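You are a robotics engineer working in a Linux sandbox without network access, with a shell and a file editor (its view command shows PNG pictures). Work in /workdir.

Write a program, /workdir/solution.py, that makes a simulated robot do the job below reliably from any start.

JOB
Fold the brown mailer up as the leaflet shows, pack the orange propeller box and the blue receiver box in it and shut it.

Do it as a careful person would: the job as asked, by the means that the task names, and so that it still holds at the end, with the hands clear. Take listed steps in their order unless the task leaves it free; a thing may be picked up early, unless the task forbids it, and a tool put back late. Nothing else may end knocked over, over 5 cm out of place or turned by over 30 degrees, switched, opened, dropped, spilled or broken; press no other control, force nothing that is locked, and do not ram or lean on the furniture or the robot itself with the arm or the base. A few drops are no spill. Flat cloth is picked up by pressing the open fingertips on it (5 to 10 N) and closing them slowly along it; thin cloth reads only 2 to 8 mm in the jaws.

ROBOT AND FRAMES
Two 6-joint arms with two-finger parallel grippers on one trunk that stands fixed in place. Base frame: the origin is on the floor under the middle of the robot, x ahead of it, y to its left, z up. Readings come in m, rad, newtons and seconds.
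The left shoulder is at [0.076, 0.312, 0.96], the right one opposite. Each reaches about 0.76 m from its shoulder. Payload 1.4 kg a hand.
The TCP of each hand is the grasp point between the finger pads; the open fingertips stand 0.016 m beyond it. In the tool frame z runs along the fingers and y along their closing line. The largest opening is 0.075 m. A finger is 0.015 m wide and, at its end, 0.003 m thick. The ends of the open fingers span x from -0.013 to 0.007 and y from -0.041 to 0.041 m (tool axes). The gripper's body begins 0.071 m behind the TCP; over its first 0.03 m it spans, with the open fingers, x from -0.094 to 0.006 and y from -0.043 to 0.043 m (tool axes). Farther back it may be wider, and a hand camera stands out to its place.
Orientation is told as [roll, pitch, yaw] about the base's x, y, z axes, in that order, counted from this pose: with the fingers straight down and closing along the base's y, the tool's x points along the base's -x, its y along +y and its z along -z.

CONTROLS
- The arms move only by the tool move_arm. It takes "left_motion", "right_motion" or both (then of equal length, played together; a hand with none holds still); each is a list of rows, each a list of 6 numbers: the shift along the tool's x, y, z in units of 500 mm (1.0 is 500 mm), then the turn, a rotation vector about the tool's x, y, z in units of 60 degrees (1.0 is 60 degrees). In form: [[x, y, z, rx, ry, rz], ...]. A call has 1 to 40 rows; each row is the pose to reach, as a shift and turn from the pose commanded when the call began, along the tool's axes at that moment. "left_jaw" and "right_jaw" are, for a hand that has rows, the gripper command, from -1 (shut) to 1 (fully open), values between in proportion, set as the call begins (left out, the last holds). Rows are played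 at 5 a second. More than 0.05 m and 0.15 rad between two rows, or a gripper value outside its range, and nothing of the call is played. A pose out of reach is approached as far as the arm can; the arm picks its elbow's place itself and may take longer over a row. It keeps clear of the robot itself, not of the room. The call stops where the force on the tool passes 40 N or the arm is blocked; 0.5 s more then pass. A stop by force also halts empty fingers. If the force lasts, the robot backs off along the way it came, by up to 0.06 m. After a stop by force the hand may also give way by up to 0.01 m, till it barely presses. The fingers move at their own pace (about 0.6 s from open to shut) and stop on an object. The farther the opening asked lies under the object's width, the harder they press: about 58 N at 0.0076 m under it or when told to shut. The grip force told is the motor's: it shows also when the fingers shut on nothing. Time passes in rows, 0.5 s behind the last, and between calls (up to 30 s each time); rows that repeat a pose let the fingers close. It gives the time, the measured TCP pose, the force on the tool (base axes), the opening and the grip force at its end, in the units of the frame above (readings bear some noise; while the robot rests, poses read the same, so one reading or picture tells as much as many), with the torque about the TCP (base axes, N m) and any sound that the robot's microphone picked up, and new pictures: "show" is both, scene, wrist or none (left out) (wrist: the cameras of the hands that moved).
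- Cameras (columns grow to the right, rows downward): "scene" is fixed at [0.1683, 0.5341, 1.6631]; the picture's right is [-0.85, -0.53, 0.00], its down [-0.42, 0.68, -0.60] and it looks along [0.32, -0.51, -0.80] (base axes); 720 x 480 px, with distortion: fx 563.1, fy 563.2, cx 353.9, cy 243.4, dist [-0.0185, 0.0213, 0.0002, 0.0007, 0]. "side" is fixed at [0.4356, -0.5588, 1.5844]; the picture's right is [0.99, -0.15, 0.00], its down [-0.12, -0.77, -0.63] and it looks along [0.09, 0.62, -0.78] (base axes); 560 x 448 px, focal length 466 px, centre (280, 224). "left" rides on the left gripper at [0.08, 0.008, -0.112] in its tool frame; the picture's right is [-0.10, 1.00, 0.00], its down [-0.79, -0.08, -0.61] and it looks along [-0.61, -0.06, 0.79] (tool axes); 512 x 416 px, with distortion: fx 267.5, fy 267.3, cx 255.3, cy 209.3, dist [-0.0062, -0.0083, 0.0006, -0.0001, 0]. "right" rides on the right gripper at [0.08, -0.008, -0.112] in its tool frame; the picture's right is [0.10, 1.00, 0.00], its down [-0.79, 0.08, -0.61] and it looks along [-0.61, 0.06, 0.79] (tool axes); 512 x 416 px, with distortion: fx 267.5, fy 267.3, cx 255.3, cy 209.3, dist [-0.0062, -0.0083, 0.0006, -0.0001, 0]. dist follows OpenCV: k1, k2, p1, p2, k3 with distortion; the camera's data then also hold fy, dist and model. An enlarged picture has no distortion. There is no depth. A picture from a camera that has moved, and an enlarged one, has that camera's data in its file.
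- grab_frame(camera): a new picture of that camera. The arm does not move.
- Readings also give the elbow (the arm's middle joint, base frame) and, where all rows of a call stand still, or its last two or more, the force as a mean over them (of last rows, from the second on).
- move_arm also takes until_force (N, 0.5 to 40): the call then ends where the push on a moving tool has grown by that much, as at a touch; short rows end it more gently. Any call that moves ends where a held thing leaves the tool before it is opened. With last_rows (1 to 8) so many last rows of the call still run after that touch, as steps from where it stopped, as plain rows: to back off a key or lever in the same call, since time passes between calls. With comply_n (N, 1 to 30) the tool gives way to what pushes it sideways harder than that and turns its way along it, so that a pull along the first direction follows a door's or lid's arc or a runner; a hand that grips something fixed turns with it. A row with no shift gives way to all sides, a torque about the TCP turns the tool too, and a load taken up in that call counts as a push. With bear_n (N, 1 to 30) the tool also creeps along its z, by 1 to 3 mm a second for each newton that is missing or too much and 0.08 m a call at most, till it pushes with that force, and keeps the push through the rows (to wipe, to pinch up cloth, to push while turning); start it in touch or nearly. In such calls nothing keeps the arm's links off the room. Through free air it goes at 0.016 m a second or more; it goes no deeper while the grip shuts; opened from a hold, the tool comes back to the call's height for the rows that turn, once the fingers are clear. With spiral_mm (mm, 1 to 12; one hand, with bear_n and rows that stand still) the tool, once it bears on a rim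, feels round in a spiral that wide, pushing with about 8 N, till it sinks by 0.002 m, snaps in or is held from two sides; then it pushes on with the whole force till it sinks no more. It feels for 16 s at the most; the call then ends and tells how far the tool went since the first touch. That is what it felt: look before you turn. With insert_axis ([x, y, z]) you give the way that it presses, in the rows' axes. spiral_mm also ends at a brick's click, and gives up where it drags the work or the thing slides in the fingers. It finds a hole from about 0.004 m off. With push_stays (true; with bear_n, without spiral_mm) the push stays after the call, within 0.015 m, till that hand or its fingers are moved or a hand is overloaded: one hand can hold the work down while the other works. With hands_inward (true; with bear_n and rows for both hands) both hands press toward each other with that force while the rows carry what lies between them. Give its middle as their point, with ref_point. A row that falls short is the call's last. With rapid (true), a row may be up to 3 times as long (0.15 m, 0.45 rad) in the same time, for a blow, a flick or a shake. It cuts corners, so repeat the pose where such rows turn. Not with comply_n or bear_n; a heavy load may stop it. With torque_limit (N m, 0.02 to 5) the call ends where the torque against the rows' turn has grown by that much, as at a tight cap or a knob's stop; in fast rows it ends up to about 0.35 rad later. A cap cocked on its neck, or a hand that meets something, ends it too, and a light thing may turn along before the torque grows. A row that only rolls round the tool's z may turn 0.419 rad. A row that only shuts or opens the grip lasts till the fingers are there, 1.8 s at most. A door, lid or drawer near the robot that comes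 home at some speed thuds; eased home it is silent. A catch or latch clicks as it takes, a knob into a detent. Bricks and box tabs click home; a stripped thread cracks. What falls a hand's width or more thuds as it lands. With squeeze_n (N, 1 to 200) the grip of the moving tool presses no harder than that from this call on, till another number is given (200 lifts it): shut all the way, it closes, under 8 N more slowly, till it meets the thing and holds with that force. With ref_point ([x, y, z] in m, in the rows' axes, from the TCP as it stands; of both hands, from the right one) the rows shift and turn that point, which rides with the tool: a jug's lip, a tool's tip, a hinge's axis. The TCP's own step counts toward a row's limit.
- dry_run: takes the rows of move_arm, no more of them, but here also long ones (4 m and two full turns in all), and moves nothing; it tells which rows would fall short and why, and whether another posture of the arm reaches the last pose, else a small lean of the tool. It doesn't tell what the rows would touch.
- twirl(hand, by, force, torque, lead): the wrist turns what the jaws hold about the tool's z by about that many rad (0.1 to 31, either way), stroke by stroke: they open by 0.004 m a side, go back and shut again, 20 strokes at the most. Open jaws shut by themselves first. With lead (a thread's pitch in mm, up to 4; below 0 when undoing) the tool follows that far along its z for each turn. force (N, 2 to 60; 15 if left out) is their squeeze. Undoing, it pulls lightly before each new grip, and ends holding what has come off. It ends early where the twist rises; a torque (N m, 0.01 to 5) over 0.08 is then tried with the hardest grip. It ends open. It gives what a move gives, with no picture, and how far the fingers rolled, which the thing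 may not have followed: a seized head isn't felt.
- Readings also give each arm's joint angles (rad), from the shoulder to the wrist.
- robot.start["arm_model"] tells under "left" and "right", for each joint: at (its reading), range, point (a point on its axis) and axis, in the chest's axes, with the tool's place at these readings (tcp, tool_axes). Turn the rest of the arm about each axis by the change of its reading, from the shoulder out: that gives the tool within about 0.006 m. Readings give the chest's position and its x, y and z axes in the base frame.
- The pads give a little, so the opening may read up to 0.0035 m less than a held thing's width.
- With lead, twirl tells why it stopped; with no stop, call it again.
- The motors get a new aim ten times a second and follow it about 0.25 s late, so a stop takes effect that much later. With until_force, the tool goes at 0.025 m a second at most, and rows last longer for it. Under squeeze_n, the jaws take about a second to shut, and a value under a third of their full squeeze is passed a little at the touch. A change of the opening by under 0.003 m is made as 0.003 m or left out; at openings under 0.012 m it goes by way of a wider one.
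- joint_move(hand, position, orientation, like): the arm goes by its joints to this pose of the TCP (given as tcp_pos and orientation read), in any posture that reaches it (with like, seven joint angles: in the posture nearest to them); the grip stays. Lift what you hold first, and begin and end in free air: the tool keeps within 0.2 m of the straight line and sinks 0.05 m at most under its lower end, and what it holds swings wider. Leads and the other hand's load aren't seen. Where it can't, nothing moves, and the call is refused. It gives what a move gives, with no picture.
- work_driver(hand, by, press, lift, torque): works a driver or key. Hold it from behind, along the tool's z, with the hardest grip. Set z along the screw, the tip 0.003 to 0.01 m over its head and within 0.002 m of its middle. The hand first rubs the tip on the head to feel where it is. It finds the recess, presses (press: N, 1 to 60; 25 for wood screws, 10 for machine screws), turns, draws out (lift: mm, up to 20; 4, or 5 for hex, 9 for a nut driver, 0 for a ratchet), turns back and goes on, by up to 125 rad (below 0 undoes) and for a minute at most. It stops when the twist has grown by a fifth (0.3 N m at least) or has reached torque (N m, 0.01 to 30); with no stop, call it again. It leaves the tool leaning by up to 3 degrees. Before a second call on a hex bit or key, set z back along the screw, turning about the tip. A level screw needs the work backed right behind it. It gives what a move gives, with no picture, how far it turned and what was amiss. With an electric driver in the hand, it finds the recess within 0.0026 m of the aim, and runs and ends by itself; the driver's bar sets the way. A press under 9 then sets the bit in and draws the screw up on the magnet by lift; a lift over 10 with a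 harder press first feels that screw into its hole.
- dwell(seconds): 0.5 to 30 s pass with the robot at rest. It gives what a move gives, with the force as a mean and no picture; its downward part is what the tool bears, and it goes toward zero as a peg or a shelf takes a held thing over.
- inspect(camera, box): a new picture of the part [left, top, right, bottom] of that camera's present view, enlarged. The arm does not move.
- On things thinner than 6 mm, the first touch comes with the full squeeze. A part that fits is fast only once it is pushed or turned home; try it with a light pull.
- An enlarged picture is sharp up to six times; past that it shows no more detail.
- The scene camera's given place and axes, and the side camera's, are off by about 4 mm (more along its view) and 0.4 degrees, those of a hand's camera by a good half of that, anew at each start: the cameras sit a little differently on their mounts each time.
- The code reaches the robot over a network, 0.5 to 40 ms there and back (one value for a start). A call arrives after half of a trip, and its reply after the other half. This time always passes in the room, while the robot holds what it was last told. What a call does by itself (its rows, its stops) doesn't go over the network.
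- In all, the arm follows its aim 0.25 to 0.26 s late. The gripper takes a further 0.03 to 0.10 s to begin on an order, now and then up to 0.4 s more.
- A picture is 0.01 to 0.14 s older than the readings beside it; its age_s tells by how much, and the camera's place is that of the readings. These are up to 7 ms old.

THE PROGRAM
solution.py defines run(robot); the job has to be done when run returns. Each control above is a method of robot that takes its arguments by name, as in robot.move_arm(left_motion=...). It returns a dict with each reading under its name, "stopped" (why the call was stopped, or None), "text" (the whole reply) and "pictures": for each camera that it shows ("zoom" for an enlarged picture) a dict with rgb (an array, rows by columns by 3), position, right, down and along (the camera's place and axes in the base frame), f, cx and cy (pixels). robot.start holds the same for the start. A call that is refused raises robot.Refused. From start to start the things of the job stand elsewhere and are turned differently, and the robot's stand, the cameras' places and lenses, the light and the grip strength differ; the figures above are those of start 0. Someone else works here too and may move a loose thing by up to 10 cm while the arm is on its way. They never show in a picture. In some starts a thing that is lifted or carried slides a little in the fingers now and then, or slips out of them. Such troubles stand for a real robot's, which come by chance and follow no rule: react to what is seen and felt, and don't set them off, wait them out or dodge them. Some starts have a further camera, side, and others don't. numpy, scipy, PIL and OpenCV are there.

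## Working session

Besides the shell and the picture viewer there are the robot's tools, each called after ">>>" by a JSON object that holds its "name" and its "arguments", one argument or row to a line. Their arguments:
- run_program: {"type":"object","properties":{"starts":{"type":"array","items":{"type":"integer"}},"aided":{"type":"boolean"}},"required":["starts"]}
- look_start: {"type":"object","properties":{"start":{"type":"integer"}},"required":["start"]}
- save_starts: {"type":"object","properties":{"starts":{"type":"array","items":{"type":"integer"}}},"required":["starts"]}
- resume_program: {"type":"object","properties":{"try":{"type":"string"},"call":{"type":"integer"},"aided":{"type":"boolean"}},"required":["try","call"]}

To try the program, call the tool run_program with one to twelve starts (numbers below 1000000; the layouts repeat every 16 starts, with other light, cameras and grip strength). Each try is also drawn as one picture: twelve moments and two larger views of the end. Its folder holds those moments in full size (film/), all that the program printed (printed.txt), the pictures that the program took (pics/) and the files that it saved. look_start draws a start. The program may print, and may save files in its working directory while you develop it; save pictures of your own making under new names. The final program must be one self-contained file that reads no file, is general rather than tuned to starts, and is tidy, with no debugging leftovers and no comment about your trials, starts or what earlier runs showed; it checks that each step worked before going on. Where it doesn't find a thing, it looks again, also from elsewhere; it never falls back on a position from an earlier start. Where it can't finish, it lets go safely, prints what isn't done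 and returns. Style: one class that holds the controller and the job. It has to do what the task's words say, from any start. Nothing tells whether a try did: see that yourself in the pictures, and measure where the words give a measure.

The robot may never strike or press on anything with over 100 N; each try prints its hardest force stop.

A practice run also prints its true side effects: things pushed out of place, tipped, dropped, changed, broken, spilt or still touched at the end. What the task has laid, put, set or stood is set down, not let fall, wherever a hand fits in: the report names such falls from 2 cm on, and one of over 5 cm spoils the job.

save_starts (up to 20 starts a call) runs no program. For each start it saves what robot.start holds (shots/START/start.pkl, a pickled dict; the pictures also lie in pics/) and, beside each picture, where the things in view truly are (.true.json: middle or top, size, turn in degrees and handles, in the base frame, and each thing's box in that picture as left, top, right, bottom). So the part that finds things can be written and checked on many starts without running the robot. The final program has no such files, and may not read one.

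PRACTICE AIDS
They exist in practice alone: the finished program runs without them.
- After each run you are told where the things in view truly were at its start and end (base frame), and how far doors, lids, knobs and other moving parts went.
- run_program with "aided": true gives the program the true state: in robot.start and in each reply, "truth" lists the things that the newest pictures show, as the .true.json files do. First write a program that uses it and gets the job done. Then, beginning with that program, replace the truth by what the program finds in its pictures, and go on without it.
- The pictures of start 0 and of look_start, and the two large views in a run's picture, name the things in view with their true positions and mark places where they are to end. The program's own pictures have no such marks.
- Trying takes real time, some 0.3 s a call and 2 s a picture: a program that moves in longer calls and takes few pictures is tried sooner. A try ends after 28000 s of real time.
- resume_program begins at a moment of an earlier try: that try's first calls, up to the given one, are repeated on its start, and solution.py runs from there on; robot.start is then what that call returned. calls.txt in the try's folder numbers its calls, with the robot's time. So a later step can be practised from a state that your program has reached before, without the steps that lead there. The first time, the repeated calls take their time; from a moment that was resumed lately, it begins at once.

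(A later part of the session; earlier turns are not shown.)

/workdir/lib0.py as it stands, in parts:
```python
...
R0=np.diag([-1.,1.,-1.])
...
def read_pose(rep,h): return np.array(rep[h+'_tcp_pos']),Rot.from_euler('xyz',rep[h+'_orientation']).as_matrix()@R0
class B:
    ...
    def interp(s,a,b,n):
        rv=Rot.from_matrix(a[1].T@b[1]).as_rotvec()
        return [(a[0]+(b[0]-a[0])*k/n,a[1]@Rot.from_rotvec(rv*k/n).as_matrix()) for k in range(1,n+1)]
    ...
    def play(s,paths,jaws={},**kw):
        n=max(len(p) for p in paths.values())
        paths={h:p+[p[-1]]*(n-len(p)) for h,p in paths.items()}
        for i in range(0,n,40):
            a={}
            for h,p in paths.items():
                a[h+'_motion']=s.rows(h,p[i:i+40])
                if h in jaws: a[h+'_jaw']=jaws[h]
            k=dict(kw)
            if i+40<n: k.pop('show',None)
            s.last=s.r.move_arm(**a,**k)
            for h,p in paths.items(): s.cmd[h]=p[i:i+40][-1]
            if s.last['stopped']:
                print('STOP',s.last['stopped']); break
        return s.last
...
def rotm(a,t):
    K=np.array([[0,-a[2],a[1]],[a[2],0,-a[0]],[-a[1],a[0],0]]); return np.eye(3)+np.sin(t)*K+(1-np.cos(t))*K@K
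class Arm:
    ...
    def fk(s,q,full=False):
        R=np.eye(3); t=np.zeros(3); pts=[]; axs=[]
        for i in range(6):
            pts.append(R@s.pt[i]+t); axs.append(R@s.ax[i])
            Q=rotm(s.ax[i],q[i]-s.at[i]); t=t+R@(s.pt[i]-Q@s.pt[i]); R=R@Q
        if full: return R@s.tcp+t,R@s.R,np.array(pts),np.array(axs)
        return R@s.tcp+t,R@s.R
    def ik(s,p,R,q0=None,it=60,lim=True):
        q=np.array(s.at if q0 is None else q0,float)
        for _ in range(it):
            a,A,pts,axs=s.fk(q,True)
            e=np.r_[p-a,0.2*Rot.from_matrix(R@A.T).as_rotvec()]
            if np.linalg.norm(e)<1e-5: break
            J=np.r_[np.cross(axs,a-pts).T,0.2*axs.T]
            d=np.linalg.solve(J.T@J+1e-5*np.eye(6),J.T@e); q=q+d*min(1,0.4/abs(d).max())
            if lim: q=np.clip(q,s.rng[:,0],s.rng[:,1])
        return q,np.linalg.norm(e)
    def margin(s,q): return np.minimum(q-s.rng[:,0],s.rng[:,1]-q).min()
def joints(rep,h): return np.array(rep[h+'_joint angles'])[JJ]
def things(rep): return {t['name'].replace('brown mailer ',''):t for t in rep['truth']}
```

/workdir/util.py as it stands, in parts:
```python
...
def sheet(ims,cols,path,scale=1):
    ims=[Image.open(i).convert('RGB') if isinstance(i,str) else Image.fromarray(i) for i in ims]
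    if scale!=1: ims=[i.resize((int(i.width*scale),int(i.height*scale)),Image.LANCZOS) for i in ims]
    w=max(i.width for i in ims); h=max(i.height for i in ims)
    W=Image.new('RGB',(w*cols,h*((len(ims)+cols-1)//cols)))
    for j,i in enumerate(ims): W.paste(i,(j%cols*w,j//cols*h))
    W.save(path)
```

```bash
cd /workdir; cat > cal2.py <<'E'
from fit import *
from lib0 import *
np.set_printoptions(precision=1,suppress=True,linewidth=200)
D=pickle.load(open('cal.pkl','rb'))
def grav(A,q):
    a,R,pts,axs=A.fk(q,True)
    coms=[(pts[1]+pts[2])/2,(pts[2]+pts[3])/2,pts[4],pts[5],a+R@[-0.04,0,-0.08]]; ms=[1.5,1.0,.45,.4,.6]; first=[1,2,3,4,5]
    return np.array([sum(np.cross(c-pts[i],[0,0,-9.8*m])@axs[i] for c,m,f in zip(coms,ms,first) if f>=i) for i in range(6)])
def model(A,l,x,use):
    q=joints(l,l['h']); a0,R0_=A.fk(q); tcp,Rr=read_pose(l,l['h'])
    dq=x['off']+x['sag']*l['g']+x['gain']*(q-l['qm'])+x['back']*l['dir']
    a,R,pts,axs=A.fk(q+dq,True)
    for i in range(5): a=a+x['len'][i]*(pts[i+1]-pts[i])/np.linalg.norm(pts[i+1]-pts[i])
    a=a+(tcp-a0); R=R@R0_.T@Rr
    a=a+R@x['tp']; R=R@Rot.from_rotvec(x['tr']).as_matrix()
    B=Rot.from_rotvec(x['br']).as_matrix(); a=A.pt[0]+B@(a-A.pt[0])+x['bp']; R=B@R
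    return a,R
SZ=dict(off=(6,.05),sag=(6,.01),gain=(6,.01),back=(6,.005),len=(5,.002),tp=(3,.01),tr=(3,.05),bp=(3,.01),br=(3,.03))
for use in (['off'],['off','tp','tr'],['off','bp','br'],['off','tp','tr','bp','br'],['off','tp','tr','bp','br','sag'],['off','tp','tr','bp','br','sag','back'],list(SZ)):
  print(use)
  for st,(am,m,log) in D.items():
    for h in('left','right'):
        A=Arm(am[h]); L=[l for l in log if l['h']==h]
        for i,l in enumerate(L): l['dir']=np.sign(joints(l,h)-joints(L[i-1],h))*(i>0)
        L=[l for l in L if l['ok']]
        for l in L: l['g']=grav(A,joints(l,h)); l['qm']=np.mean([joints(l,h) for l in L],0)
        def un(v):
            x={k:np.zeros(n) for k,(n,s) in SZ.items()}; i=0
            for k in use: x[k]=v[i:i+SZ[k][0]]*SZ[k][1]; i+=SZ[k][0]
            return x
        def f(v):
            x=un(v); r=[]
            for l in L:
                a,R=model(A,l,x,use); r.append(np.r_[(a-l['true'][0])/0.001,Rot.from_matrix(R@l['true'][1].T).as_rotvec()/0.004])
            return np.r_[np.ravel(r),v]
        n=sum(SZ[k][0] for k in use); v=least_squares(f,np.zeros(n),loss='soft_l1').x; r=f(v)[:-n].reshape(-1,6)
        x=un(v)
        print('  ',st,h,len(L),'rms mm',np.sqrt((r[:,:3]**2).mean(0)),'deg',np.degrees(np.sqrt((r[:,3:]**2).mean(0))*.004), *([k+str(x[k]*(1000 if k in('len','tp','bp') else 57.3)) for k in use] if len(use)in(6,) else []))
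E
time python3 cal2.py
```

```text
['off']
   2 left 20 rms mm [2.6 3.  2.3] deg [0.7 0.4 0.3]
   2 right 20 rms mm [3.1 2.4 1.5] deg [0.2 0.2 0.2]
   10 left 20 rms mm [2.1 2.4 2.3] deg [0.5 0.8 0.3]
   10 right 19 rms mm [1.2 2.  1.6] deg [0.2 0.3 0.2]
   15 left 20 rms mm [1.5 1.9 0.9] deg [0.2 0.5 0.2]
   15 right 20 rms mm [1.5 2.6 1.6] deg [0.3 0.5 0.2]
['off', 'tp', 'tr']
   2 left 20 rms mm [2.  2.5 1.8] deg [0.6 0.3 0.2]
   2 right 20 rms mm [2.2 2.4 1.7] deg [0.2 0.2 0.2]
   10 left 20 rms mm [2.1 2.2 1.7] deg [0.4 0.8 0.3]
   10 right 19 rms mm [1.2 2.  1.7] deg [0.2 0.3 0.2]
   15 left 20 rms mm [1.2 1.5 0.9] deg [0.2 0.3 0.3]
   15 right 20 rms mm [1.2 0.9 1. ] deg [0.1 0.2 0.2]
['off', 'bp', 'br']
   2 left 20 rms mm [3.  2.9 2.4] deg [0.4 0.3 0.2]
   2 right 20 rms mm [2.6 1.8 0.9] deg [0.2 0.2 0.2]
   10 left 20 rms mm [1.6 1.5 0.8] deg [0.5 0.7 0.2]
   10 right 19 rms mm [0.6 1.1 1.1] deg [0.2 0.3 0.1]
   15 left 20 rms mm [1.  1.2 0.5] deg [0.2 0.3 0.2]
   15 right 20 rms mm [1.4 1.5 0.9] deg [0.2 0.2 0.1]
['off', 'tp', 'tr', 'bp', 'br']
   2 left 20 rms mm [1.9 2.4 2. ] deg [0.4 0.3 0.1]
   2 right 20 rms mm [0.6 0.8 0.6] deg [0.2 0.2 0.1]
   10 left 20 rms mm [1.5 1.2 0.6] deg [0.4 0.7 0.1]
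   10 right 19 rms mm [0.6 1.  1.1] deg [0.2 0.3 0.1]
   15 left 20 rms mm [0.8 0.6 0.4] deg [0.2 0.1 0.2]
   15 right 20 rms mm [0.8 0.6 0.5] deg [0.1 0.1 0.1]
['off', 'tp', 'tr', 'bp', 'br', 'sag']
   2 left 20 rms mm [1.8 2.6 1.8] deg [0.4 0.2 0.1] off[-0.6 -0.6  0.3  2.9 -2.5  2. ] tp[ 3.6  1.1 -0.5] tr[-0.2 -0.1 -1.9] bp[12.2  5.4 -1.9] br[ 0.2 -0.4  0.1] sag[ 0.   0.1 -0.1  0.3  0.3 -0. ]
   2 right 20 rms mm [0.5 0.7 0.5] deg [0.1 0.1 0.1] off[ 0.1  0.3 -0.4  2.7  0.7 -0.1] tp[ 3.6 -2.7 -4.4] tr[ 0.1  0.1 -0.1] bp[10.3  0.6 -3.5] br[-0.  -0.8  0. ] sag[ 0.   0.   0.1  0.5  0.9 -0. ]
   10 left 20 rms mm [1.4 1.3 0.6] deg [0.4 0.8 0.1] off[-0.1 -0.4  1.4  0.5 -0.5  0.5] tp[-1.7  0.5  0.5] tr[-0.2 -0.  -0.6] bp[ 7.8  0.3 -3.9] br[ 0.4 -1.7  0. ] sag[-0.   0.1  0.   0.3  0.2 -0. ]
   10 right 19 rms mm [0.4 1.  1.1] deg [0.2 0.2 0.1] off[ 0.2 -0.2 -0.4  1.2  0.1  0.8] tp[-0.1  1.6  1.7] tr[ 0.  -0.   0.8] bp[ 5.6 -1.1 -2.5] br[-0.4 -0.7  0.1] sag[0.  0.1 0.  0.7 0.4 0. ]
   15 left 20 rms mm [0.6 0.6 0.4] deg [0.1 0.1 0.1] off[-0.5 -0.4 -0.1  1.3 -2.7 -0.4] tp[-0.7  2.3  0.8] tr[ 0.2 -0.3  0.3] bp[ 8.8  3.2 -2.2] br[ 0.5 -0.5  0.2] sag[-0.   0.   0.1  0.5  0.5  0. ]
   15 right 20 rms mm [0.8 0.6 0.4] deg [0.1 0.1 0.1] off[ 0.  -0.8  0.3 -0.1  0.3  0.1] tp[ 2.3  1.  -6.7] tr[-0.4 -0.1  0.1] bp[-0.1  0.3 -3.5] br[-0.4 -0.6  0. ] sag[-0.   0.   0.   0.5  0.3 -0. ]
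['off', 'tp', 'tr', 'bp', 'br', 'sag', 'back']
   2 left 20 rms mm [1.8 2.5 1.8] deg [0.4 0.2 0.1]
   2 right 20 rms mm [0.5 0.8 0.5] deg [0.1 0.1 0.1]
   10 left 20 rms mm [1.3 1.2 0.6] deg [0.4 0.8 0.2]
   10 right 19 rms mm [0.4 0.9 1.1] deg [0.2 0.2 0.1]
   15 left 20 rms mm [0.6 0.6 0.4] deg [0.1 0.1 0.1]
   15 right 20 rms mm [0.7 0.6 0.4] deg [0.1 0.1 0.1]
['off', 'sag', 'gain', 'back', 'len', 'tp', 'tr', 'bp', 'br']
   2 left 20 rms mm [1.5 2.2 1.2] deg [0.3 0.2 0.1]
   2 right 20 rms mm [0.4 0.7 0.5] deg [0.1 0.1 0.1]
   10 left 20 rms mm [1.4 1.2 0.6] deg [0.3 0.8 0.2]
   10 right 19 rms mm [0.3 0.9 1.1] deg [0.2 0.2 0.1]
   15 left 20 rms mm [0.5 0.6 0.4] deg [0.1 0.1 0.1]
   15 right 20 rms mm [0.7 0.6 0.3] deg [0.1 0.1 0.1]
real	1m1.181s
user	1m7.932s
sys	0m0.097s
```

```bash
cd /workdir; cat > cal3.py <<'E'
exec(open('cal2.py').read().split('for use in')[0])
use=['off','tp','tr','bp','br','sag']; res={}
for st,(am,m,log) in D.items():
    for h in('left','right'):
        A=Arm(am[h]); L=[l for l in log if l['h']==h and l['ok']]
        for l in L: l['g']=grav(A,joints(l,h)); l['qm']=0; l['dir']=0
        def un(v):
            x={k:np.zeros(n) for k,(n,s) in SZ.items()}; i=0
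            for k in use: x[k]=v[i:i+SZ[k][0]]*SZ[k][1]; i+=SZ[k][0]
            return x
        def f(v):
            x=un(v); r=[]
            for l in L:
                a,R=model(A,l,x,use); r.append(np.r_[(a-l['true'][0])/0.001,Rot.from_matrix(R@l['true'][1].T).as_rotvec()/0.004])
            return np.r_[np.ravel(r),v]
        n=sum(SZ[k][0] for k in use); v=least_squares(f,np.zeros(n),loss='cauchy').x
        res[st,h]={k:un(v)[k].round(6).tolist() for k in use}
open('calc.py','w').write('CAL='+repr(res)+'\n')
E
python3 cal3.py; cat > lib1.py <<'E'
def grav(A,q):
    a,R,pts,axs=A.fk(q,True)
    coms=[(pts[1]+pts[2])/2,(pts[2]+pts[3])/2,pts[4],pts[5],a+R@[-0.04,0,-0.08]]; ms=[1.5,1.0,.45,.4,.6]; first=[1,2,3,4,5]
    return np.array([sum(np.cross(c-pts[i],[0,0,-9.8*m])@axs[i] for c,m,f in zip(coms,ms,first) if f>=i) for i in range(6)])
def truefk(A,x,q):
    a,R=A.fk(q+x['off']+np.array(x['sag'])*grav(A,q))
    a=a+R@x['tp']; R=R@Rot.from_rotvec(x['tr']).as_matrix()
    B=Rot.from_rotvec(x['br']).as_matrix(); return A.pt[0]+B@(a-A.pt[0])+x['bp'],B@R
def unit(v): v=np.array(v,float); return v/np.linalg.norm(v)
def frame(z,y=None,x=None):
    z=unit(z)
    if y is not None: y=unit(np.array(y)-z*(z@y)); x=np.cross(y,z)
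    else: x=unit(np.array(x)-z*(z@x)); y=np.cross(z,x)
    return np.c_[x,y,z]
class C(B):
    """poses are true fingertip poses in the mailer frame (mm)"""
    def __init__(s,robot,st):
        B.__init__(s,robot); s.A={h:Arm(robot.start['arm_model'][h]) for h in s.cmd}; s.x={h:CAL[st,h] for h in s.cmd}
        s.q={h:joints(robot.start,h) for h in s.cmd}; s.seen={}; s.upd(robot.start); s.setframe()
        s.tgt={h:s.tip(h) for h in s.cmd}
    def upd(s,r):
        s.seen.update(things(r))
    def setframe(s):
        m=s.seen['brown mailer']; s.o=np.r_[m['centre'][:2],0.74]; s.M=Rot.from_euler('z',m['yaw'],degrees=True).as_matrix()
    def tip(s,h):
        a,R=truefk(s.A[h],s.x[h],joints(s.last,h)); return s.M.T@(a+R@[0,0,0.016]-s.o)*1000,s.M.T@R
    def tocmd(s,h,p,R):
        R=s.M@R; p=s.o+s.M@np.array(p)/1000-R@[0,0,0.016]; a,Ra=p,R; A=s.A[h]
        for _ in range(3):
            q,e=A.ik(a,Ra,s.q[h],it=20); s.q[h]=q; f,F=A.fk(q); t,T=truefk(A,s.x[h],q)
            a=p-(t-f); Ra=R@T.T@F
        if e>2e-3: print('  IK short',h,round(e,3),np.degrees(q).round())
        return a,Ra
    def mv(s,step=20,jaws={},hold=2,show=None,kw={},**w):
        paths={}
        w={h:(v if isinstance(v,list) else [v]) for h,v in w.items()}
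        for h,ws in w.items():
            P=[]
            for p,R in ws:
                t=(np.array(p,float),R); a=s.tgt[h]
                n=max(1,int(np.ceil(max(np.linalg.norm(t[0]-a[0])/step,Rot.from_matrix(a[1].T@R).magnitude()/min(0.13,step*0.01)))))
                P+=s.interp(a,t,n); s.tgt[h]=t
            P=[s.tocmd(h,*x) for x in P]; paths[h]=P+[P[-1]]*hold
        k=dict(kw)
        if show: k['show']=show
        r=s.play(paths,jaws,**k); s.upd(r); return r
    def say(s,tag,h,*parts):
        p,R=s.tip(h); t=things(s.last)
        print(tag,h[0],'tip',p.round(1),'err',(p-s.tgt[h][0]).round(1),'F',(s.M.T@s.last[h+'_force']).round(1),'w',round(s.last[h+'_grip_width']*1000,1),{k:t[k]['now'] for k in parts if k in t},
          *([ (s.M.T@(t['brown mailer']['centre']-s.o)*1000).round(),t['brown mailer']['yaw'],t['brown mailer']['tilt']] if 'brown mailer' in t else []))
    def zoom(s,p,half=80,cam='scene'):
        r=zoom(s,cam,s.o+s.M@np.array(p)/1000,half/1000); s.upd(r); s.last=dict(s.last,truth=r['truth']); return r
E
cat > e3.py <<'E'
def run(robot):
    b=C(robot,15)
    for c in ('scene','side'): print(c,robot.start['pictures'][c]['position'])
    # right hand holds the base
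    Rr=frame([-.3,0,-1],x=[1,-.5,0])
    b.mv(right=[([20,0,120],Rr),([20,0,10],Rr)],jaws={'right':-1},step=35)
    b.mv(right=([20,0,-6],Rr),step=5); b.say('hold','right')
    for th in (0,15,25,40,55):
        t=np.radians(th); z=np.array([np.sin(t),0,-np.cos(t)]); R=frame(z,x=[0,-1,0]); w=0.03
        inw=np.array([np.cos(t),0,np.sin(t)]); off=inw*w*500
        if th==0: w=0; off=np.zeros(3)
        j=w/0.075*2-1
        b.mv(left=[(off+[-220,25,60],R),(off+[-220,25,8],R)],jaws={'left':j},step=35)
        b.mv(left=(off+[-220,25,-2],R),step=5); b.say(f'{th} down','left')
        b.mv(left=(off+[-198,25,-2],R),step=3); b.zoom([-180,0,0]); b.say(f'{th} push','left','left inner wall','left outer wall','left wall top')
        b.mv(left=(off+[-197,25,12],R),step=2); b.zoom([-180,0,0]); b.say(f'{th} lift','left','left inner wall','left outer wall','left wall top')
        b.mv(left=(off+[-225,25,12],R),step=10); b.say(f'{th} back','left','left inner wall','left outer wall','left wall top')
E
cat lib0.py calc.py lib1.py e3.py > solution.py
```

```text
(no output)
```

>>> {"name": "run_program", "arguments": {
  "starts": [15],
  "aided": true
}}

```text
start 15: the program ran to its end; ended at 55 s after 37 calls; force stops 0; side effects: none; picture: runs/005_start15/film.png
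truly, at the start (base frame, m): brown mailer middle [0.451, 0.067, 0.741], turned -89.0 degrees; orange propeller box middle [0.656, 0.296, 0.748], turned -115.0 degrees; brown mailer inside top [0.455, 0.067, 0.742], turned -89.0 degrees; blue receiver box middle [0.52, -0.239, 0.748], turned 134.0 degrees; brown mailer right front ear middle [0.375, -0.04, 0.741], turned to -0.0 degrees (shut 90.0, open 0.0); brown mailer front wall middle [0.372, 0.065, 0.741], turned to 0.0 degrees (shut 90.0, open 0.0); brown mailer right outer wall middle [0.453, -0.048, 0.741], turned to -0.0 degrees (shut 90.0, open 0.0); brown mailer right wall top middle [0.454, -0.078, 0.741], turned to -0.0 degrees (shut 90.0, open 0.0); brown mailer right inner wall middle [0.455, -0.108, 0.741], turned to -0.0 degrees (shut 90.0, open 0.0); arm middle [0.456, 0.655, 0.763], turned -140.0 degrees; scrap tray middle [0.519, 0.445, 0.755], turned -90.0 degrees; brown mailer left front ear middle [0.371, 0.171, 0.741], turned to -0.0 degrees (shut 90.0, open 0.0); brown mailer right back ear middle [0.531, -0.037, 0.741], turned to 0.0 degrees (shut 90.0, open 0.0); brown mailer left inner wall middle [0.447, 0.242, 0.741], turned to -0.0 degrees (shut 90.0, open 0.0); brown mailer back wall middle [0.531, 0.069, 0.741], turned to -0.0 degrees (shut 90.0, open 0.0); brown mailer left outer wall middle [0.448, 0.181, 0.741], turned to -0.0 degrees (shut 90.0, open 0.0)
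truly, at the end (base frame, m): brown mailer middle [0.452, 0.06, 0.741], turned -89.0 degrees; orange propeller box middle [0.656, 0.296, 0.748], turned -115.0 degrees; brown mailer inside top [0.456, 0.06, 0.742], turned -89.0 degrees; blue receiver box middle [0.52, -0.239, 0.748], turned 134.0 degrees; brown mailer left inner wall middle [0.448, 0.235, 0.742], turned to -0.0 degrees (shut 90.0, open 0.0); brown mailer left wall top middle [0.448, 0.205, 0.741], turned to -0.0 degrees (shut 90.0, open 0.0); brown mailer left outer wall middle [0.449, 0.174, 0.741], turned to 0.5 degrees (shut 90.0, open 0.0); brown mailer front wall middle [0.373, 0.058, 0.741], turned to 0.0 degrees (shut 90.0, open 0.0); brown mailer left back ear middle [0.527, 0.167, 0.741], turned to 0.0 degrees (shut 90.0, open 0.0); brown mailer back wall middle [0.531, 0.062, 0.741], turned to -0.0 degrees (shut 90.0, open 0.0); brown mailer right outer wall middle [0.455, -0.055, 0.741], turned to 0.0 degrees (shut 90.0, open 0.0); scrap tray middle [0.519, 0.445, 0.755], turned -90.0 degrees; brown mailer right front ear middle [0.377, -0.048, 0.741], turned to 0.0 degrees (shut 90.0, open 0.0); brown mailer left front ear middle [0.371, 0.164, 0.741], turned to -0.0 degrees (shut 90.0, open 0.0); brown mailer right back ear middle [0.532, -0.044, 0.741], turned to 0.0 degrees (shut 90.0, open 0.0); brown mailer right wall top middle [0.455, -0.085, 0.741], turned to -0.0 degrees (shut 90.0, open 0.0)
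truly, parts that move: brown mailer right front ear turns from 90 (shut) to 0 (open) degrees: -0 at the start, -0 to -0 on the way, 0 at the end; brown mailer front wall turns from 90 (shut) to 0 (open) degrees: 0 at the start, 0 to 0 on the way, 0 at the end; brown mailer right outer wall turns from 90 (shut) to 0 (open) degrees: -0 at the start, -0 to -0 on the way, 0 at the end; brown mailer right wall top turns from 90 (shut) to 0 (open) degrees: -0 at the start, -0 to -0 on the way, -0 at the end; brown mailer right inner wall turns from 90 (shut) to 0 (open) degrees: -0 at the start, -0 to -0 on the way, -0 at the end; brown mailer left front ear turns from 90 (shut) to 0 (open) degrees: -0 at the start, -0 to -0 on the way, -0 at the end; brown mailer right back ear turns from 90 (shut) to 0 (open) degrees: 0 at the start, 0 to 0 on the way, 0 at the end; brown mailer left inner wall turns from 90 (shut) to 0 (open) degrees: -0 at the start, -0 to -0 on the way, -0 at the end
  4.5] err [-0.2 -0.2  2.6] F [ 0.1 -1.6  2.4] w 30.0 {} [7. 1. 1.] -89.0 0
15 push l tip [-192.4   24.4    3.4] err [-8.8 -0.6  1.5] F [-3.2 -0.   5.1] w 30.2 {'left inner wall': -0.0, 'left outer wall': 0.5, 'left wall top': -0.0} [7. 1. 1.] -89.0 0
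15 lift l tip [-183.4   25.    14.3] err [-0.9  0.  -1.6] F [-0.3  0.4 -0.4] w 30.0 {'left inner wall': -0.0, 'left outer wall': 0.5, 'left wall top': -0.0} [7. 1. 1.] -89.0 0
15 back l tip [-211.3   26.2   16.5] err [-0.8  1.2  0.6] F [ 0.5 -1.9 -0.5] w 30.0 {'left inner wall': -0.0, 'left outer wall': 0.5, 'left wall top': -0.0} [7. 1. 1.] -89.0 0
25 down l tip [-205.5   26.4    6.9] err [0.9 1.4 2.6] F [-1.5 -0.3  6. ] w 29.8 {} [7. 1. 1.] -89.0 0
25 push l tip [-201.    26.1    5.3] err [-16.6   1.1   0.9] F [-10.    1.1  11.4] w 30.4 {'left inner wall': -0.0, 'left outer wall': 0.5, 'left wall top': -0.0} [7. 1. 1.] -89.0 0
25 lift l tip [-184.7   24.7   16.3] err [-1.3 -0.3 -2.1] F [-0.4  1.  -0.4] w 30.0 {'left inner wall': -0.0, 'left outer wall': 0.5, 'left wall top': -0.0} [7. 1. 1.] -89.0 0
25 back l tip [-212.3   25.    19. ] err [-0.9 -0.   0.7] F [ 0.5 -1.4 -0.3] w 30.0 {'left inner wall': -0.0, 'left outer wall': 0.5, 'left wall top': -0.0} [7. 1. 1.] -89.0 0
40 down l tip [-207.7   25.8   11.4] err [0.8 0.8 3.8] F [-1.7  0.3  3.7] w 29.8 {} [7. 1. 1.] -89.0 0
40 push l tip [-194.    27.    10.2] err [-7.4  2.   2.5] F [-8.   1.9  8. ] w 30.0 {'left inner wall': -0.0, 'left outer wall': 0.5, 'left wall top': -0.0} [7. 1. 1.] -89.0 0
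40 lift l tip [-186.4   24.4   19.2] err [-0.8 -0.6 -2.5] F [-0.7  1.7 -1.2] w 30.0 {'left inner wall': -0.0, 'left outer wall': 0.5, 'left wall top': -0.0} [7. 1. 1.] -89.0 0
40 back l tip [-213.2   25.3   21.9] err [0.3 0.3 0.3] F [ 1.6 -2.   0.5] w 30.0 {'left inner wall': -0.0, 'left outer wall': 0.5, 'left wall top': -0.0} [7. 1. 1.] -89.0 0
55 down l tip [-210.3   24.3   14.1] err [ 1.1 -0.7  3.8] F [ 0.2 -3.3  2.8] w 29.8 {} [7. 1. 1.] -89.0 0
55 push l tip [-191.4   24.9   13.5] err [-2.  -0.1  3.2] F [-2.3 -1.2  3.9] w 29.8 {'left inner wall': -0.0, 'left outer wall': 0.5, 'left wall top': -0.0} [7. 1. 1.] -89.0 0
55 lift l tip [-188.8   25.7   22.4] err [-0.4  0.7 -1.9] F [-1.3  1.5 -0.7] w 30.0 {'left inner wall': -0.0, 'left outer wall': 0.5, 'left wall top': -0.0} [7. 1. 1.] -89.0 0
55 back l tip [-216.    25.2   25.5] err [0.4 0.2 1.2] F [ 0.3 -1.5  0.9] w 30.0 {'left inner wall': -0.0, 'left outer wall': 0.5, 'left wall top': -0.0} [7. 1. 1.] -89.0 0
```

```bash
cd /workdir; head -8 runs/005_start15/printed.txt; python3 -c "
from util import *
fs=sorted(glob.glob('runs/005_start15/pics/*zoom.png'))
sheet(fs[0::2]+[fs[1]],3,'v/a.png',0.7)
"
```

```text
scene [-0.0621 -0.8404  1.5325]
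side [0.3424 0.6704 1.601 ]
  IK short right 0.007 [ 39.  81.   2.  88.  76. -23.]
  IK short right 0.325 [ 39. 118.   2.  88.  76. -23.]
  IK short right 0.305 [ 39. 118.   2.  88.  76. -23.]
  IK short right 0.286 [ 39. 118.   2.  88.  76. -23.]
  IK short right 0.283 [ 39. 118.   2.  88.  76. -23.]
  IK short right 0.281 [ 39. 118.   2.  88.  76. -23.]
```

View /workdir/v/a.png

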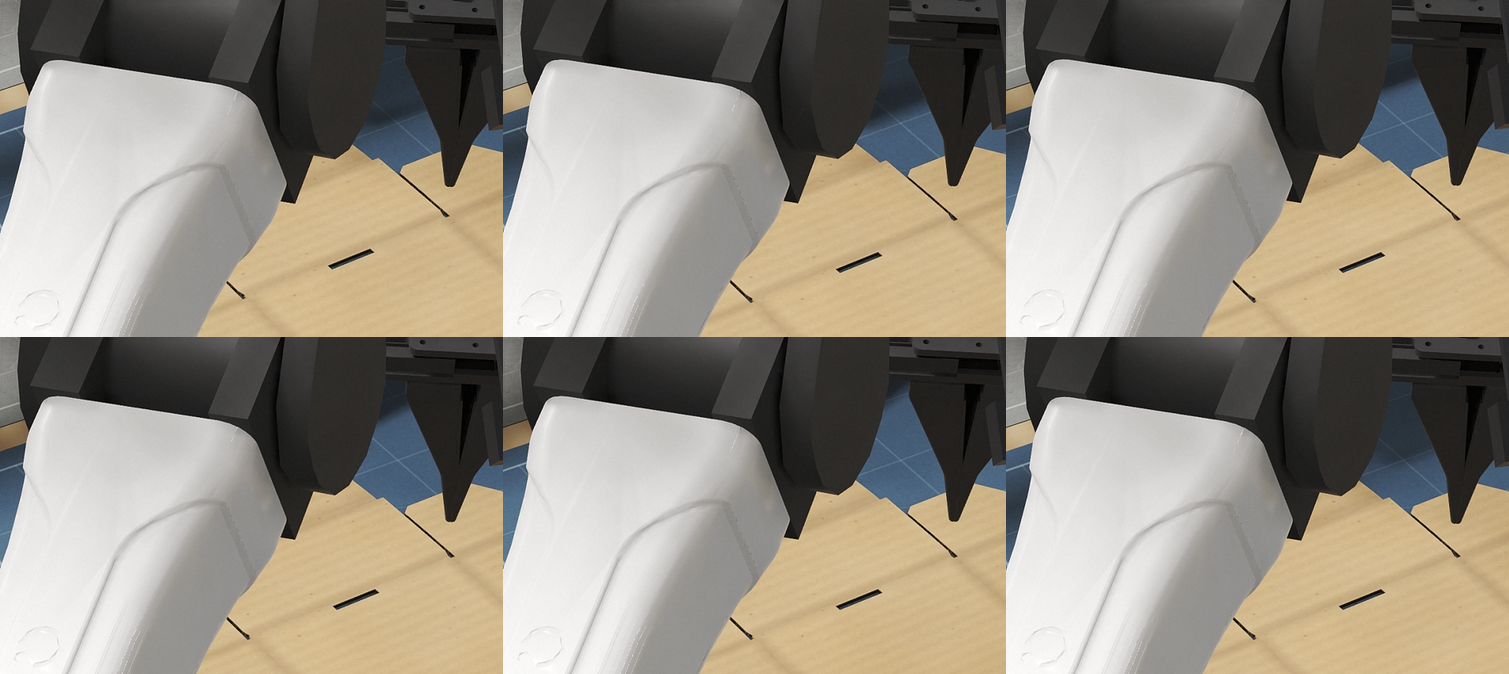

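```bash
cd /workdir; cat > kin.py <<'E'
import pickle,numpy as np
from lib0 import *
for st in (0,2,15):
  s=pickle.load(open(f'shots/{st}/start.pkl','rb'))
  for h in('left','right'):
    A=Arm(s['arm_model'][h]); a,R,pts,axs=A.fk(np.array([0,0,np.pi/2,np.pi/2,np.pi/2,0]),True)
    if st==0 or h=='left': print(h,a,R.ravel(),'\n',pts.ravel(),'\n',axs.ravel())
E
python3 kin.py
```

```text
left [0.281  0.2999 1.0437] [-1.      0.     -0.      0.      1.     -0.0001  0.     -0.0001 -1.    ] 
 [0.06   0.3    0.9191 0.08   0.3    0.96   0.08   0.2999 1.224  0.325  0.2999 1.284  0.3645 0.3    1.21   0.325  0.3    1.1747] 
 [ 0.      0.     -1.      0.      1.      0.      0.      1.      0.      0.      1.     -0.      1.     -0.0001  0.      0.      0.0001  1.    ]
right [ 0.2809 -0.3001  1.0437] [-1.      0.     -0.0001  0.      1.     -0.      0.0001 -0.     -1.    ] 
 [ 0.06   -0.3     0.9191  0.08   -0.2999  0.96    0.08   -0.3     1.224   0.325  -0.3     1.284   0.3645 -0.3001  1.21    0.325  -0.3001  1.1747] 
 [ 0.      0.      1.      0.0001  1.      0.      0.0001  1.      0.      0.0001  1.      0.     -1.      0.0001  0.     -0.0001 -0.     -1.    ]
left [0.281  0.3    1.0437] [-1. -0.  0. -0.  1.  0. -0.  0. -1.] 
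 [0.06   0.3    0.9191 0.08   0.3    0.96   0.08   0.3    1.224  0.325  0.3    1.284  0.3645 0.3    1.21   0.325  0.3    1.1747] 
 [ 0.  0. -1. -0.  1.  0. -0.  1.  0. -0.  1.  0.  1.  0.  0. -0. -0.  1.]
left [0.281  0.3    1.0438] [-1.      0.      0.      0.      1.     -0.0001 -0.     -0.0001 -1.    ] 
 [0.06   0.3    0.9191 0.08   0.3    0.96   0.08   0.3    1.224  0.325  0.2999 1.284  0.3645 0.3    1.21   0.3249 0.3    1.1747] 
 [ 0.      0.     -1.     -0.      1.      0.     -0.      1.     -0.     -0.      1.     -0.      1.      0.      0.     -0.      0.0001  1.    ]
```

```bash
cd /workdir; python3 - <<'E'
s=open('lib0.py').read()
a=s.index("    def ik(s"); b=s.index("    def margin")
s=s[:a]+'''    def ik(s,p,R,q0=None,it=0,lim=True):
        sg=np.sign(s.pt[0][1]); W=p-R@[0.044,0,0.1663]-[0.06,0.3*sg,0.96]; psi=np.arctan2(W[1],W[0])
        M=rotm([0,0,1],-psi)@R@R0; a=np.arcsin(np.clip(-M[1,2],-1,1)); phi=np.arctan2(M[0,2],M[2,2]); c=np.arctan2(M[1,0],M[1,1])
        r=np.hypot(W[0],W[1])-0.02+0.074*np.sin(phi); z=W[2]+0.074*np.cos(phi); L1,L2=0.264,np.hypot(.245,.06)
        ce=(r*r+z*z-L1*L1-L2*L2)/(2*L1*L2); e=np.arccos(np.clip(ce,-1,1))
        q2=np.arctan2(r,z)-np.arctan2(L2*np.sin(e),L1+L2*np.cos(e)); q3=e+np.arctan2(.06,.245)
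        q=np.array([-sg*psi,q2,q3,phi+np.pi-q2-q3,np.pi/2+sg*a,sg*c])
        return q,max(0,ce-1)*0.13+max(0,-s.margin(q))*0.2
'''+s[b:]
open('lib0.py','w').write(s)
E
python3 - <<'E'
from lib0 import *
s=pickle.load(open('shots/2/start.pkl','rb'))
for h in('left','right'):
    A=Arm(s['arm_model'][h]); q=np.array([.5,.6,1.4,.7,1.1,-.9]); print(A.ik(*A.fk(q)))
E
cat > e3.py <<'E'
def run(robot):
    b=C(robot,2)
    Rr=frame([-.3,0.3,-1],x=[1,-1,0])
    b.mv(right=[([20,0,120],Rr),([20,0,10],Rr)],jaws={'right':-1},step=35)
    b.mv(right=([20,0,-8],Rr),step=5); b.say('hold','right')
    for th in (0,15,25,40,55):
        t=np.radians(th); z=np.array([np.sin(t),0,-np.cos(t)]); R=frame(z,x=[0,-1,0]); w=0.03
        inw=np.array([np.cos(t),0,np.sin(t)]); off=inw*w*500
        j=w/0.075*2-1
        b.mv(left=[(off+[-216,25,60],R),(off+[-216,25,8],R)],jaws={'left':j},step=35)
        b.mv(left=(off+[-216,25,-1],R),step=5); b.say(f'{th} down','left')
        b.mv(left=(off+[-194,25,-1],R),step=3); b.zoom([-180,0,0],50); b.say(f'{th} push','left','left inner wall','left outer wall','left wall top')
        b.mv(left=(off+[-192,25,15],R),step=2); b.zoom([-180,0,0],50); b.say(f'{th} lift','left','left inner wall','left outer wall','left wall top')
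        b.mv(left=(off+[-225,25,15],R),step=10); b.say(f'{th} back','left','left inner wall','left outer wall','left wall top'); b.setframe()
E
sed -i "s/{k:t\[k\]\['now'\] for k in parts if k in t}/[t[k]['now'] if k in t else None for k in parts]/" lib1.py
cat lib0.py calc.py lib1.py e3.py > solution.py
```

```text
(array([ 0.4999,  0.6   ,  1.4   ,  0.7   ,  1.1   , -0.9001]), 0.0)
(array([ 0.4999,  0.6   ,  1.4002,  0.6999,  1.1   , -0.9   ]), 0.0)
```

>>> {"name": "run_program", "arguments": {
  "starts": [2],
  "aided": true
}}

```text
start 2: the program ran to its end; ended at 57 s after 37 calls; force stops 2, the hardest at 40 N; side effects: spares mailer is still touched; picture: runs/006_start2/film.png
truly, at the start (base frame, m): brown mailer middle [0.392, -0.06, 0.741], turned -84.0 degrees; orange propeller box middle [0.579, 0.179, 0.748], turned 143.0 degrees; brown mailer inside top [0.396, -0.06, 0.742], turned -84.0 degrees; blue receiver box middle [0.53, -0.328, 0.748], turned -76.0 degrees; arm middle [0.406, 0.555, 0.763], turned -140.0 degrees; gold thumb nut middle [0.459, 0.546, 0.768], turned -90.0 degrees; top deck middle [0.459, 0.6, 0.766], turned -90.0 degrees; carbon bottom plate middle [0.459, 0.6, 0.754], turned -90.0 degrees; scrap tray middle [0.469, 0.345, 0.755], turned -90.0 degrees; arm middle [0.512, 0.555, 0.763], turned -40.0 degrees; arm middle [0.406, 0.645, 0.763], turned 140.0 degrees; gold thumb nut middle [0.459, 0.654, 0.768], turned -90.0 degrees; quadcopter motor middle [0.334, -0.57, 0.754], turned 30.0 degrees; quadcopter motor middle [0.334, -0.635, 0.754], turned -50.0 degrees; yellow flight battery middle [0.409, -0.565, 0.75], turned -78.0 degrees; arm middle [0.512, 0.645, 0.763], turned 40.0 degrees
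truly, at the end (base frame, m): brown mailer middle [0.393, -0.059, 0.741], turned -84.0 degrees; orange propeller box middle [0.579, 0.179, 0.748], turned 143.0 degrees; brown mailer inside top [0.397, -0.059, 0.742], turned -84.0 degrees; blue receiver box middle [0.53, -0.328, 0.748], turned -76.0 degrees; brown mailer front wall middle [0.315, -0.068, 0.741], turned to 0.0 degrees (shut 90.0, open 0.0); brown mailer back wall middle [0.472, -0.05, 0.741], turned to 0.0 degrees (shut 90.0, open 0.0); brown mailer left inner wall middle [0.374, 0.115, 0.741], turned to -0.0 degrees (shut 90.0, open 0.0); brown mailer right outer wall middle [0.406, -0.173, 0.741], turned to 0.0 degrees (shut 90.0, open 0.0); brown mailer right front ear middle [0.327, -0.172, 0.741], turned to 0.0 degrees (shut 90.0, open 0.0); brown mailer right back ear middle [0.482, -0.156, 0.741], turned to 0.0 degrees (shut 90.0, open 0.0); brown mailer left wall top middle [0.378, 0.085, 0.741], turned to -0.1 degrees (shut 90.0, open 0.0); brown mailer right wall top middle [0.409, -0.203, 0.741], turned to -0.0 degrees (shut 90.0, open 0.0); brown mailer left outer wall middle [0.381, 0.055, 0.741], turned to 0.1 degrees (shut 90.0, open 0.0); brown mailer left front ear middle [0.305, 0.038, 0.741], turned to 0.0 degrees (shut 90.0, open 0.0); brown mailer left back ear middle [0.459, 0.054, 0.741], turned to 0.0 degrees (shut 90.0, open 0.0); brown mailer right inner wall middle [0.412, -0.233, 0.741], turned to -0.0 degrees (shut 90.0, open 0.0)
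truly, parts that move: brown mailer front wall turns from 90 (shut) to 0 (open) degrees: 0 at the start, 0 to 0 on the way, 0 at the end; brown mailer back wall turns from 90 (shut) to 0 (open) degrees: -0 at the start, -0 to -0 on the way, 0 at the end; brown mailer right outer wall turns from 90 (shut) to 0 (open) degrees: -0 at the start, -0 to -0 on the way, 0 at the end; brown mailer right front ear turns from 90 (shut) to 0 (open) degrees: -0 at the start, -0 to -0 on the way, 0 at the end; brown mailer right back ear turns from 90 (shut) to 0 (open) degrees: 0 at the start, 0 to 0 on the way, 0 at the end; brown mailer right wall top turns from 90 (shut) to 0 (open) degrees: -0 at the start, -0 to -0 on the way, -0 at the end; brown mailer left outer wall turns from 90 (shut) to 0 (open) degrees: -0 at the start, -0 to 0.1 on the way, 0.1 at the end; brown mailer left front ear turns from 90 (shut) to 0 (open) degrees: -0 at the start, -0 to -0 on the way, 0 at the end
0.1] [0. 0. 1.] -84.0 0
0 lift l tip [-178.2   25.6   14. ] err [-1.2  0.6 -1. ] F [ 0.   0.3 -1.5] w 30.0 [0.0, 0.0, -0.1] [0. 0. 1.] -84.0 0
0 back l tip [-210.1   25.5   14.1] err [-0.1  0.5 -0.9] F [0.5 0.8 0.3] w 30.0 [0.0, 0.0, -0.1] [0. 0. 1.] -84.0 0
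15 down l tip [-201.    25.9    5.1] err [0.5 0.9 2.2] F [-1.1 -1.1  6.3] w 30.0 [] [0. 0. 1.] -84.0 0
15 push l tip [-197.7   24.7    4.1] err [-18.1  -0.3   1.2] F [-7.8  1.4 11.4] w 30.8 [0.0, 0.0, -0.1] [0. 0. 1.] -84.0 0
15 lift l tip [-178.9   25.5   17.9] err [-1.4  0.5 -1. ] F [ 0.7  0.1 -0.6] w 30.0 [0.0, 0.0, -0.1] [0. 1. 1.] -84.0 0
15 back l tip [-210.7   23.6   19.2] err [-0.1 -1.4  0.3] F [ 0.3  1.1 -0.7] w 30.0 [0.0, 0.0, -0.1] [0. 1. 1.] -84.0 0
25 down l tip [-201.4   24.9    8.1] err [ 1.  -0.1  2.8] F [-1.5 -2.   6.5] w 30.0 [] [0. 0. 1.] -84.0 0
25 push l tip [-197.7   24.     6.6] err [-17.3  -1.    1.3] F [-12.6   1.6  19.1] w 30.4 [0.0, 0.0, -0.1] [-1.  0.  1.] -84.0 0
25 lift l tip [-180.7   25.6   20.2] err [-2.3  0.6 -1.2] F [-0.5  0.2 -0.3] w 30.0 [-0.0, 0.1, -0.1] [-1.  0.  1.] -84.0 0
25 back l tip [-212.4   24.1   19.9] err [-1.  -0.9 -1.5] F [ 0.9  1.  -0.3] w 30.0 [-0.0, 0.1, -0.1] [-1.  0.  1.] -84.0 0
40 down l tip [-205.8   25.2   11.6] err [-1.2  0.2  3. ] F [-1.3 -0.7  2.5] w 30.0 [] [0. 0. 1.] -84.0 0
40 push l tip [-199.1   22.6    9.3] err [-16.6  -2.4   0.7] F [-23.5   0.3  24.6] w 30.4 [-0.0, 0.1, -0.1] [0. 0. 1.] -84.0 0
STOP stopped in row 3 (left hand): the force on the tool passed its limit at 40 N (the readings are from after the stop); the commanded pose is now the measured one
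40 lift l tip [-200.3   24.6   11.3] err [-19.8  -0.4 -13.3] F [-2.7  2.4  4.8] w 30.0 [-0.0, 0.1, -0.1] [0. 0. 1.] -84.0 0
40 back l tip [-229.5   23.    12.5] err [-16.   -2.  -12.1] F [ 0.4  1.9 -0.4] w 30.0 [-0.0, 0.1, -0.1] [0. 0. 1.] -84.0 0
55 down l tip [-224.2   20.4   12.4] err [-16.8  -4.6   1.1] F [-12.   -0.5  16.3] w 29.6 [] [0. 0. 1.] -84.0 0
STOP stopped in row 5 (left hand): the force on the tool passed its limit at 40 N (the readings are from after the stop); the commanded pose is now the measured one
55 push l tip [-219.7   20.6   15.1] err [-34.3  -4.4   3.8] F [0.4 0.2 0.9] w 30.0 [-0.0, 0.1, -0.1] [0. 0. 1.] -84.0 0
55 lift l tip [-216.5   22.2   28.8] err [-33.1  -2.8   1.5] F [-0.5  1.2 -0.9] w 30.0 [-0.0, 0.1, -0.1] [0. 0. 1.] -84.0 0
55 back l tip [-250.1   20.6   29.9] err [-33.7  -4.4   2.6] F [ 0.3 -1.   1. ] w 30.0 [-0.0, 0.1, -0.1] [0. 0. 1.] -84.0 0
```

```bash
cd /workdir; head -4 runs/006_start2/printed.txt; python3 -c "
from util import *
fs=sorted(glob.glob('runs/006_start2/pics/*zoom.png'))
sheet(fs[0::2][:4],2,'v/a.png',0.9)
"
```

```text
hold r tip [20.7 -2.5 -0.1] err [ 0.7 -2.5  7.9] F [ 4.1 -8.5 31.9] w 0.0 [] [0. 0. 1.] -84.0 0
0 down l tip [-200.2   24.1    3.1] err [ 0.8 -0.9  4.1] F [-0.5  0.2  6. ] w 30.0 [] [0. 0. 1.] -84.0 0
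0 push l tip [-195.8   23.     4.4] err [-16.8  -2.    5.4] F [-5.6  0.6  8.4] w 29.3 [0.1, -0.0, -0.1] [0. 0. 1.] -84.0 0
0 lift l tip [-178.2   25.6   14. ] err [-1.2  0.6 -1. ] F [ 0.   0.3 -1.5] w 30.0 [0.0, 0.0, -0.1] [0. 0. 1.] -84.0 0
```

View /workdir/v/a.png

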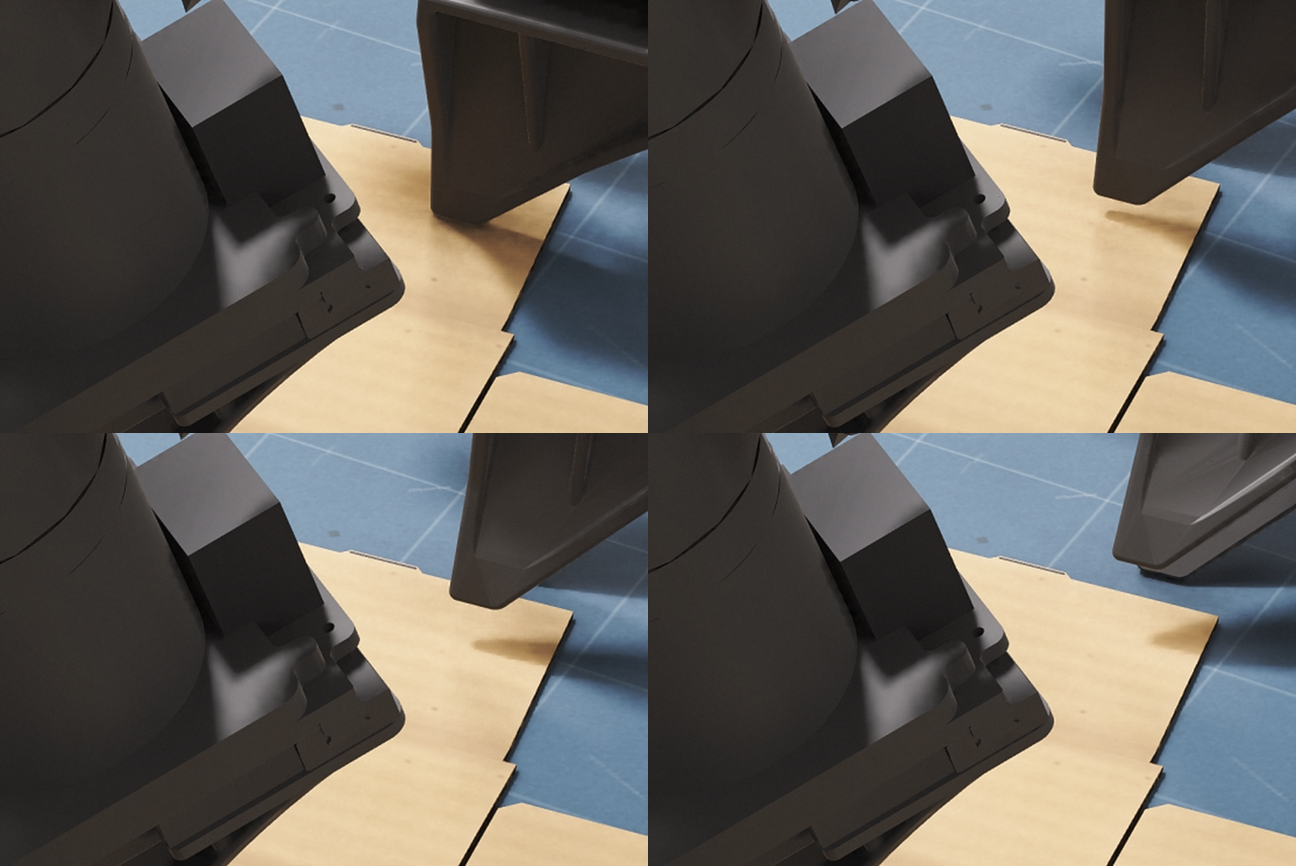

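```bash
cd /workdir; python3 - <<'E'
s=open('lib0.py').read()
s=s.replace("print('STOP',s.last['stopped']); break","print('STOP',s.last['stopped'][:60])\n                if 'commanded pose is now the measured' in s.last['stopped']:\n                    for h in paths: s.cmd[h]=read_pose(s.last,h)\n                else: print(s.last['stopped'])\n                break")
open('lib0.py','w').write(s)
s=open('lib1.py').read()
s=s.replace("r=s.play(paths,jaws,**k); s.upd(r); return r","r=s.play(paths,jaws,**k); s.upd(r)\n        if r['stopped']:\n            for h in paths: s.tgt[h]=s.tip(h)\n        return r")
open('lib1.py','w').write(s)
E
cat > e3.py <<'E'
def run(robot):
    b=C(robot,2)
    Rr=frame([-.3,0.3,-1],x=[1,-1,0]); P=('left inner wall','left wall top','left outer wall')
    b.mv(right=[([50,-20,120],Rr),([50,-20,10],Rr)],jaws={'right':-1},step=35)
    r=b.mv(right=([50,-20,-8],Rr),step=1.5,kw=dict(until_force=4)); b.say('hold','right'); print(r['stopped'])
    zr=b.tip('right')[0][2]
    for th in (0,15,30,50):
        t=np.radians(th); z=np.array([np.sin(t),0,-np.cos(t)]); R=frame(z,x=[0,-1,0]); w=0.03 if th else 0
        inw=np.array([np.cos(t),0,np.sin(t)]); off=inw*w*500
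        j=w/0.075*2-1
        b.mv(left=[(off+[-213,25,60],R),(off+[-213,25,8],R)],jaws={'left':j},step=35)
        b.mv(left=(off+[-213,25,-6],R),step=1.5,kw=dict(until_force=3)); b.say(f'{th} down','left')
        p=b.tip('left')[0]
        b.mv(left=(p-[0,0,.7],R),step=1.5); b.say(f'{th} down','left')
        b.mv(right=[([50,-20,zr-1.5],Rr),([30,-20,zr-1.5],Rr)],step=2); b.zoom([-180,0,0],50); b.say(f'{th} drag','right',*P); b.say('','left')
        p=b.tip('left')[0]
        b.mv(left=(p+[2,0,15],R),step=1); b.zoom([-180,0,0],50); b.say(f'{th} lift','left',*P)
        b.mv(left=(off+[-235,25,25],R),step=10); b.say(f'{th} back','left',*P)
        b.mv(right=[([50,-20,zr-1.5],Rr)],step=2); b.setframe()
        p=b.tip('right')[0]; b.tgt['right']=(p,Rr); b.mv(right=[(p+[0,0,8],Rr),([50,-20,8],Rr),([50,-20,zr],Rr)],step=4)
E
cat lib0.py calc.py lib1.py e3.py > solution.py
```

```text
(no output)
```

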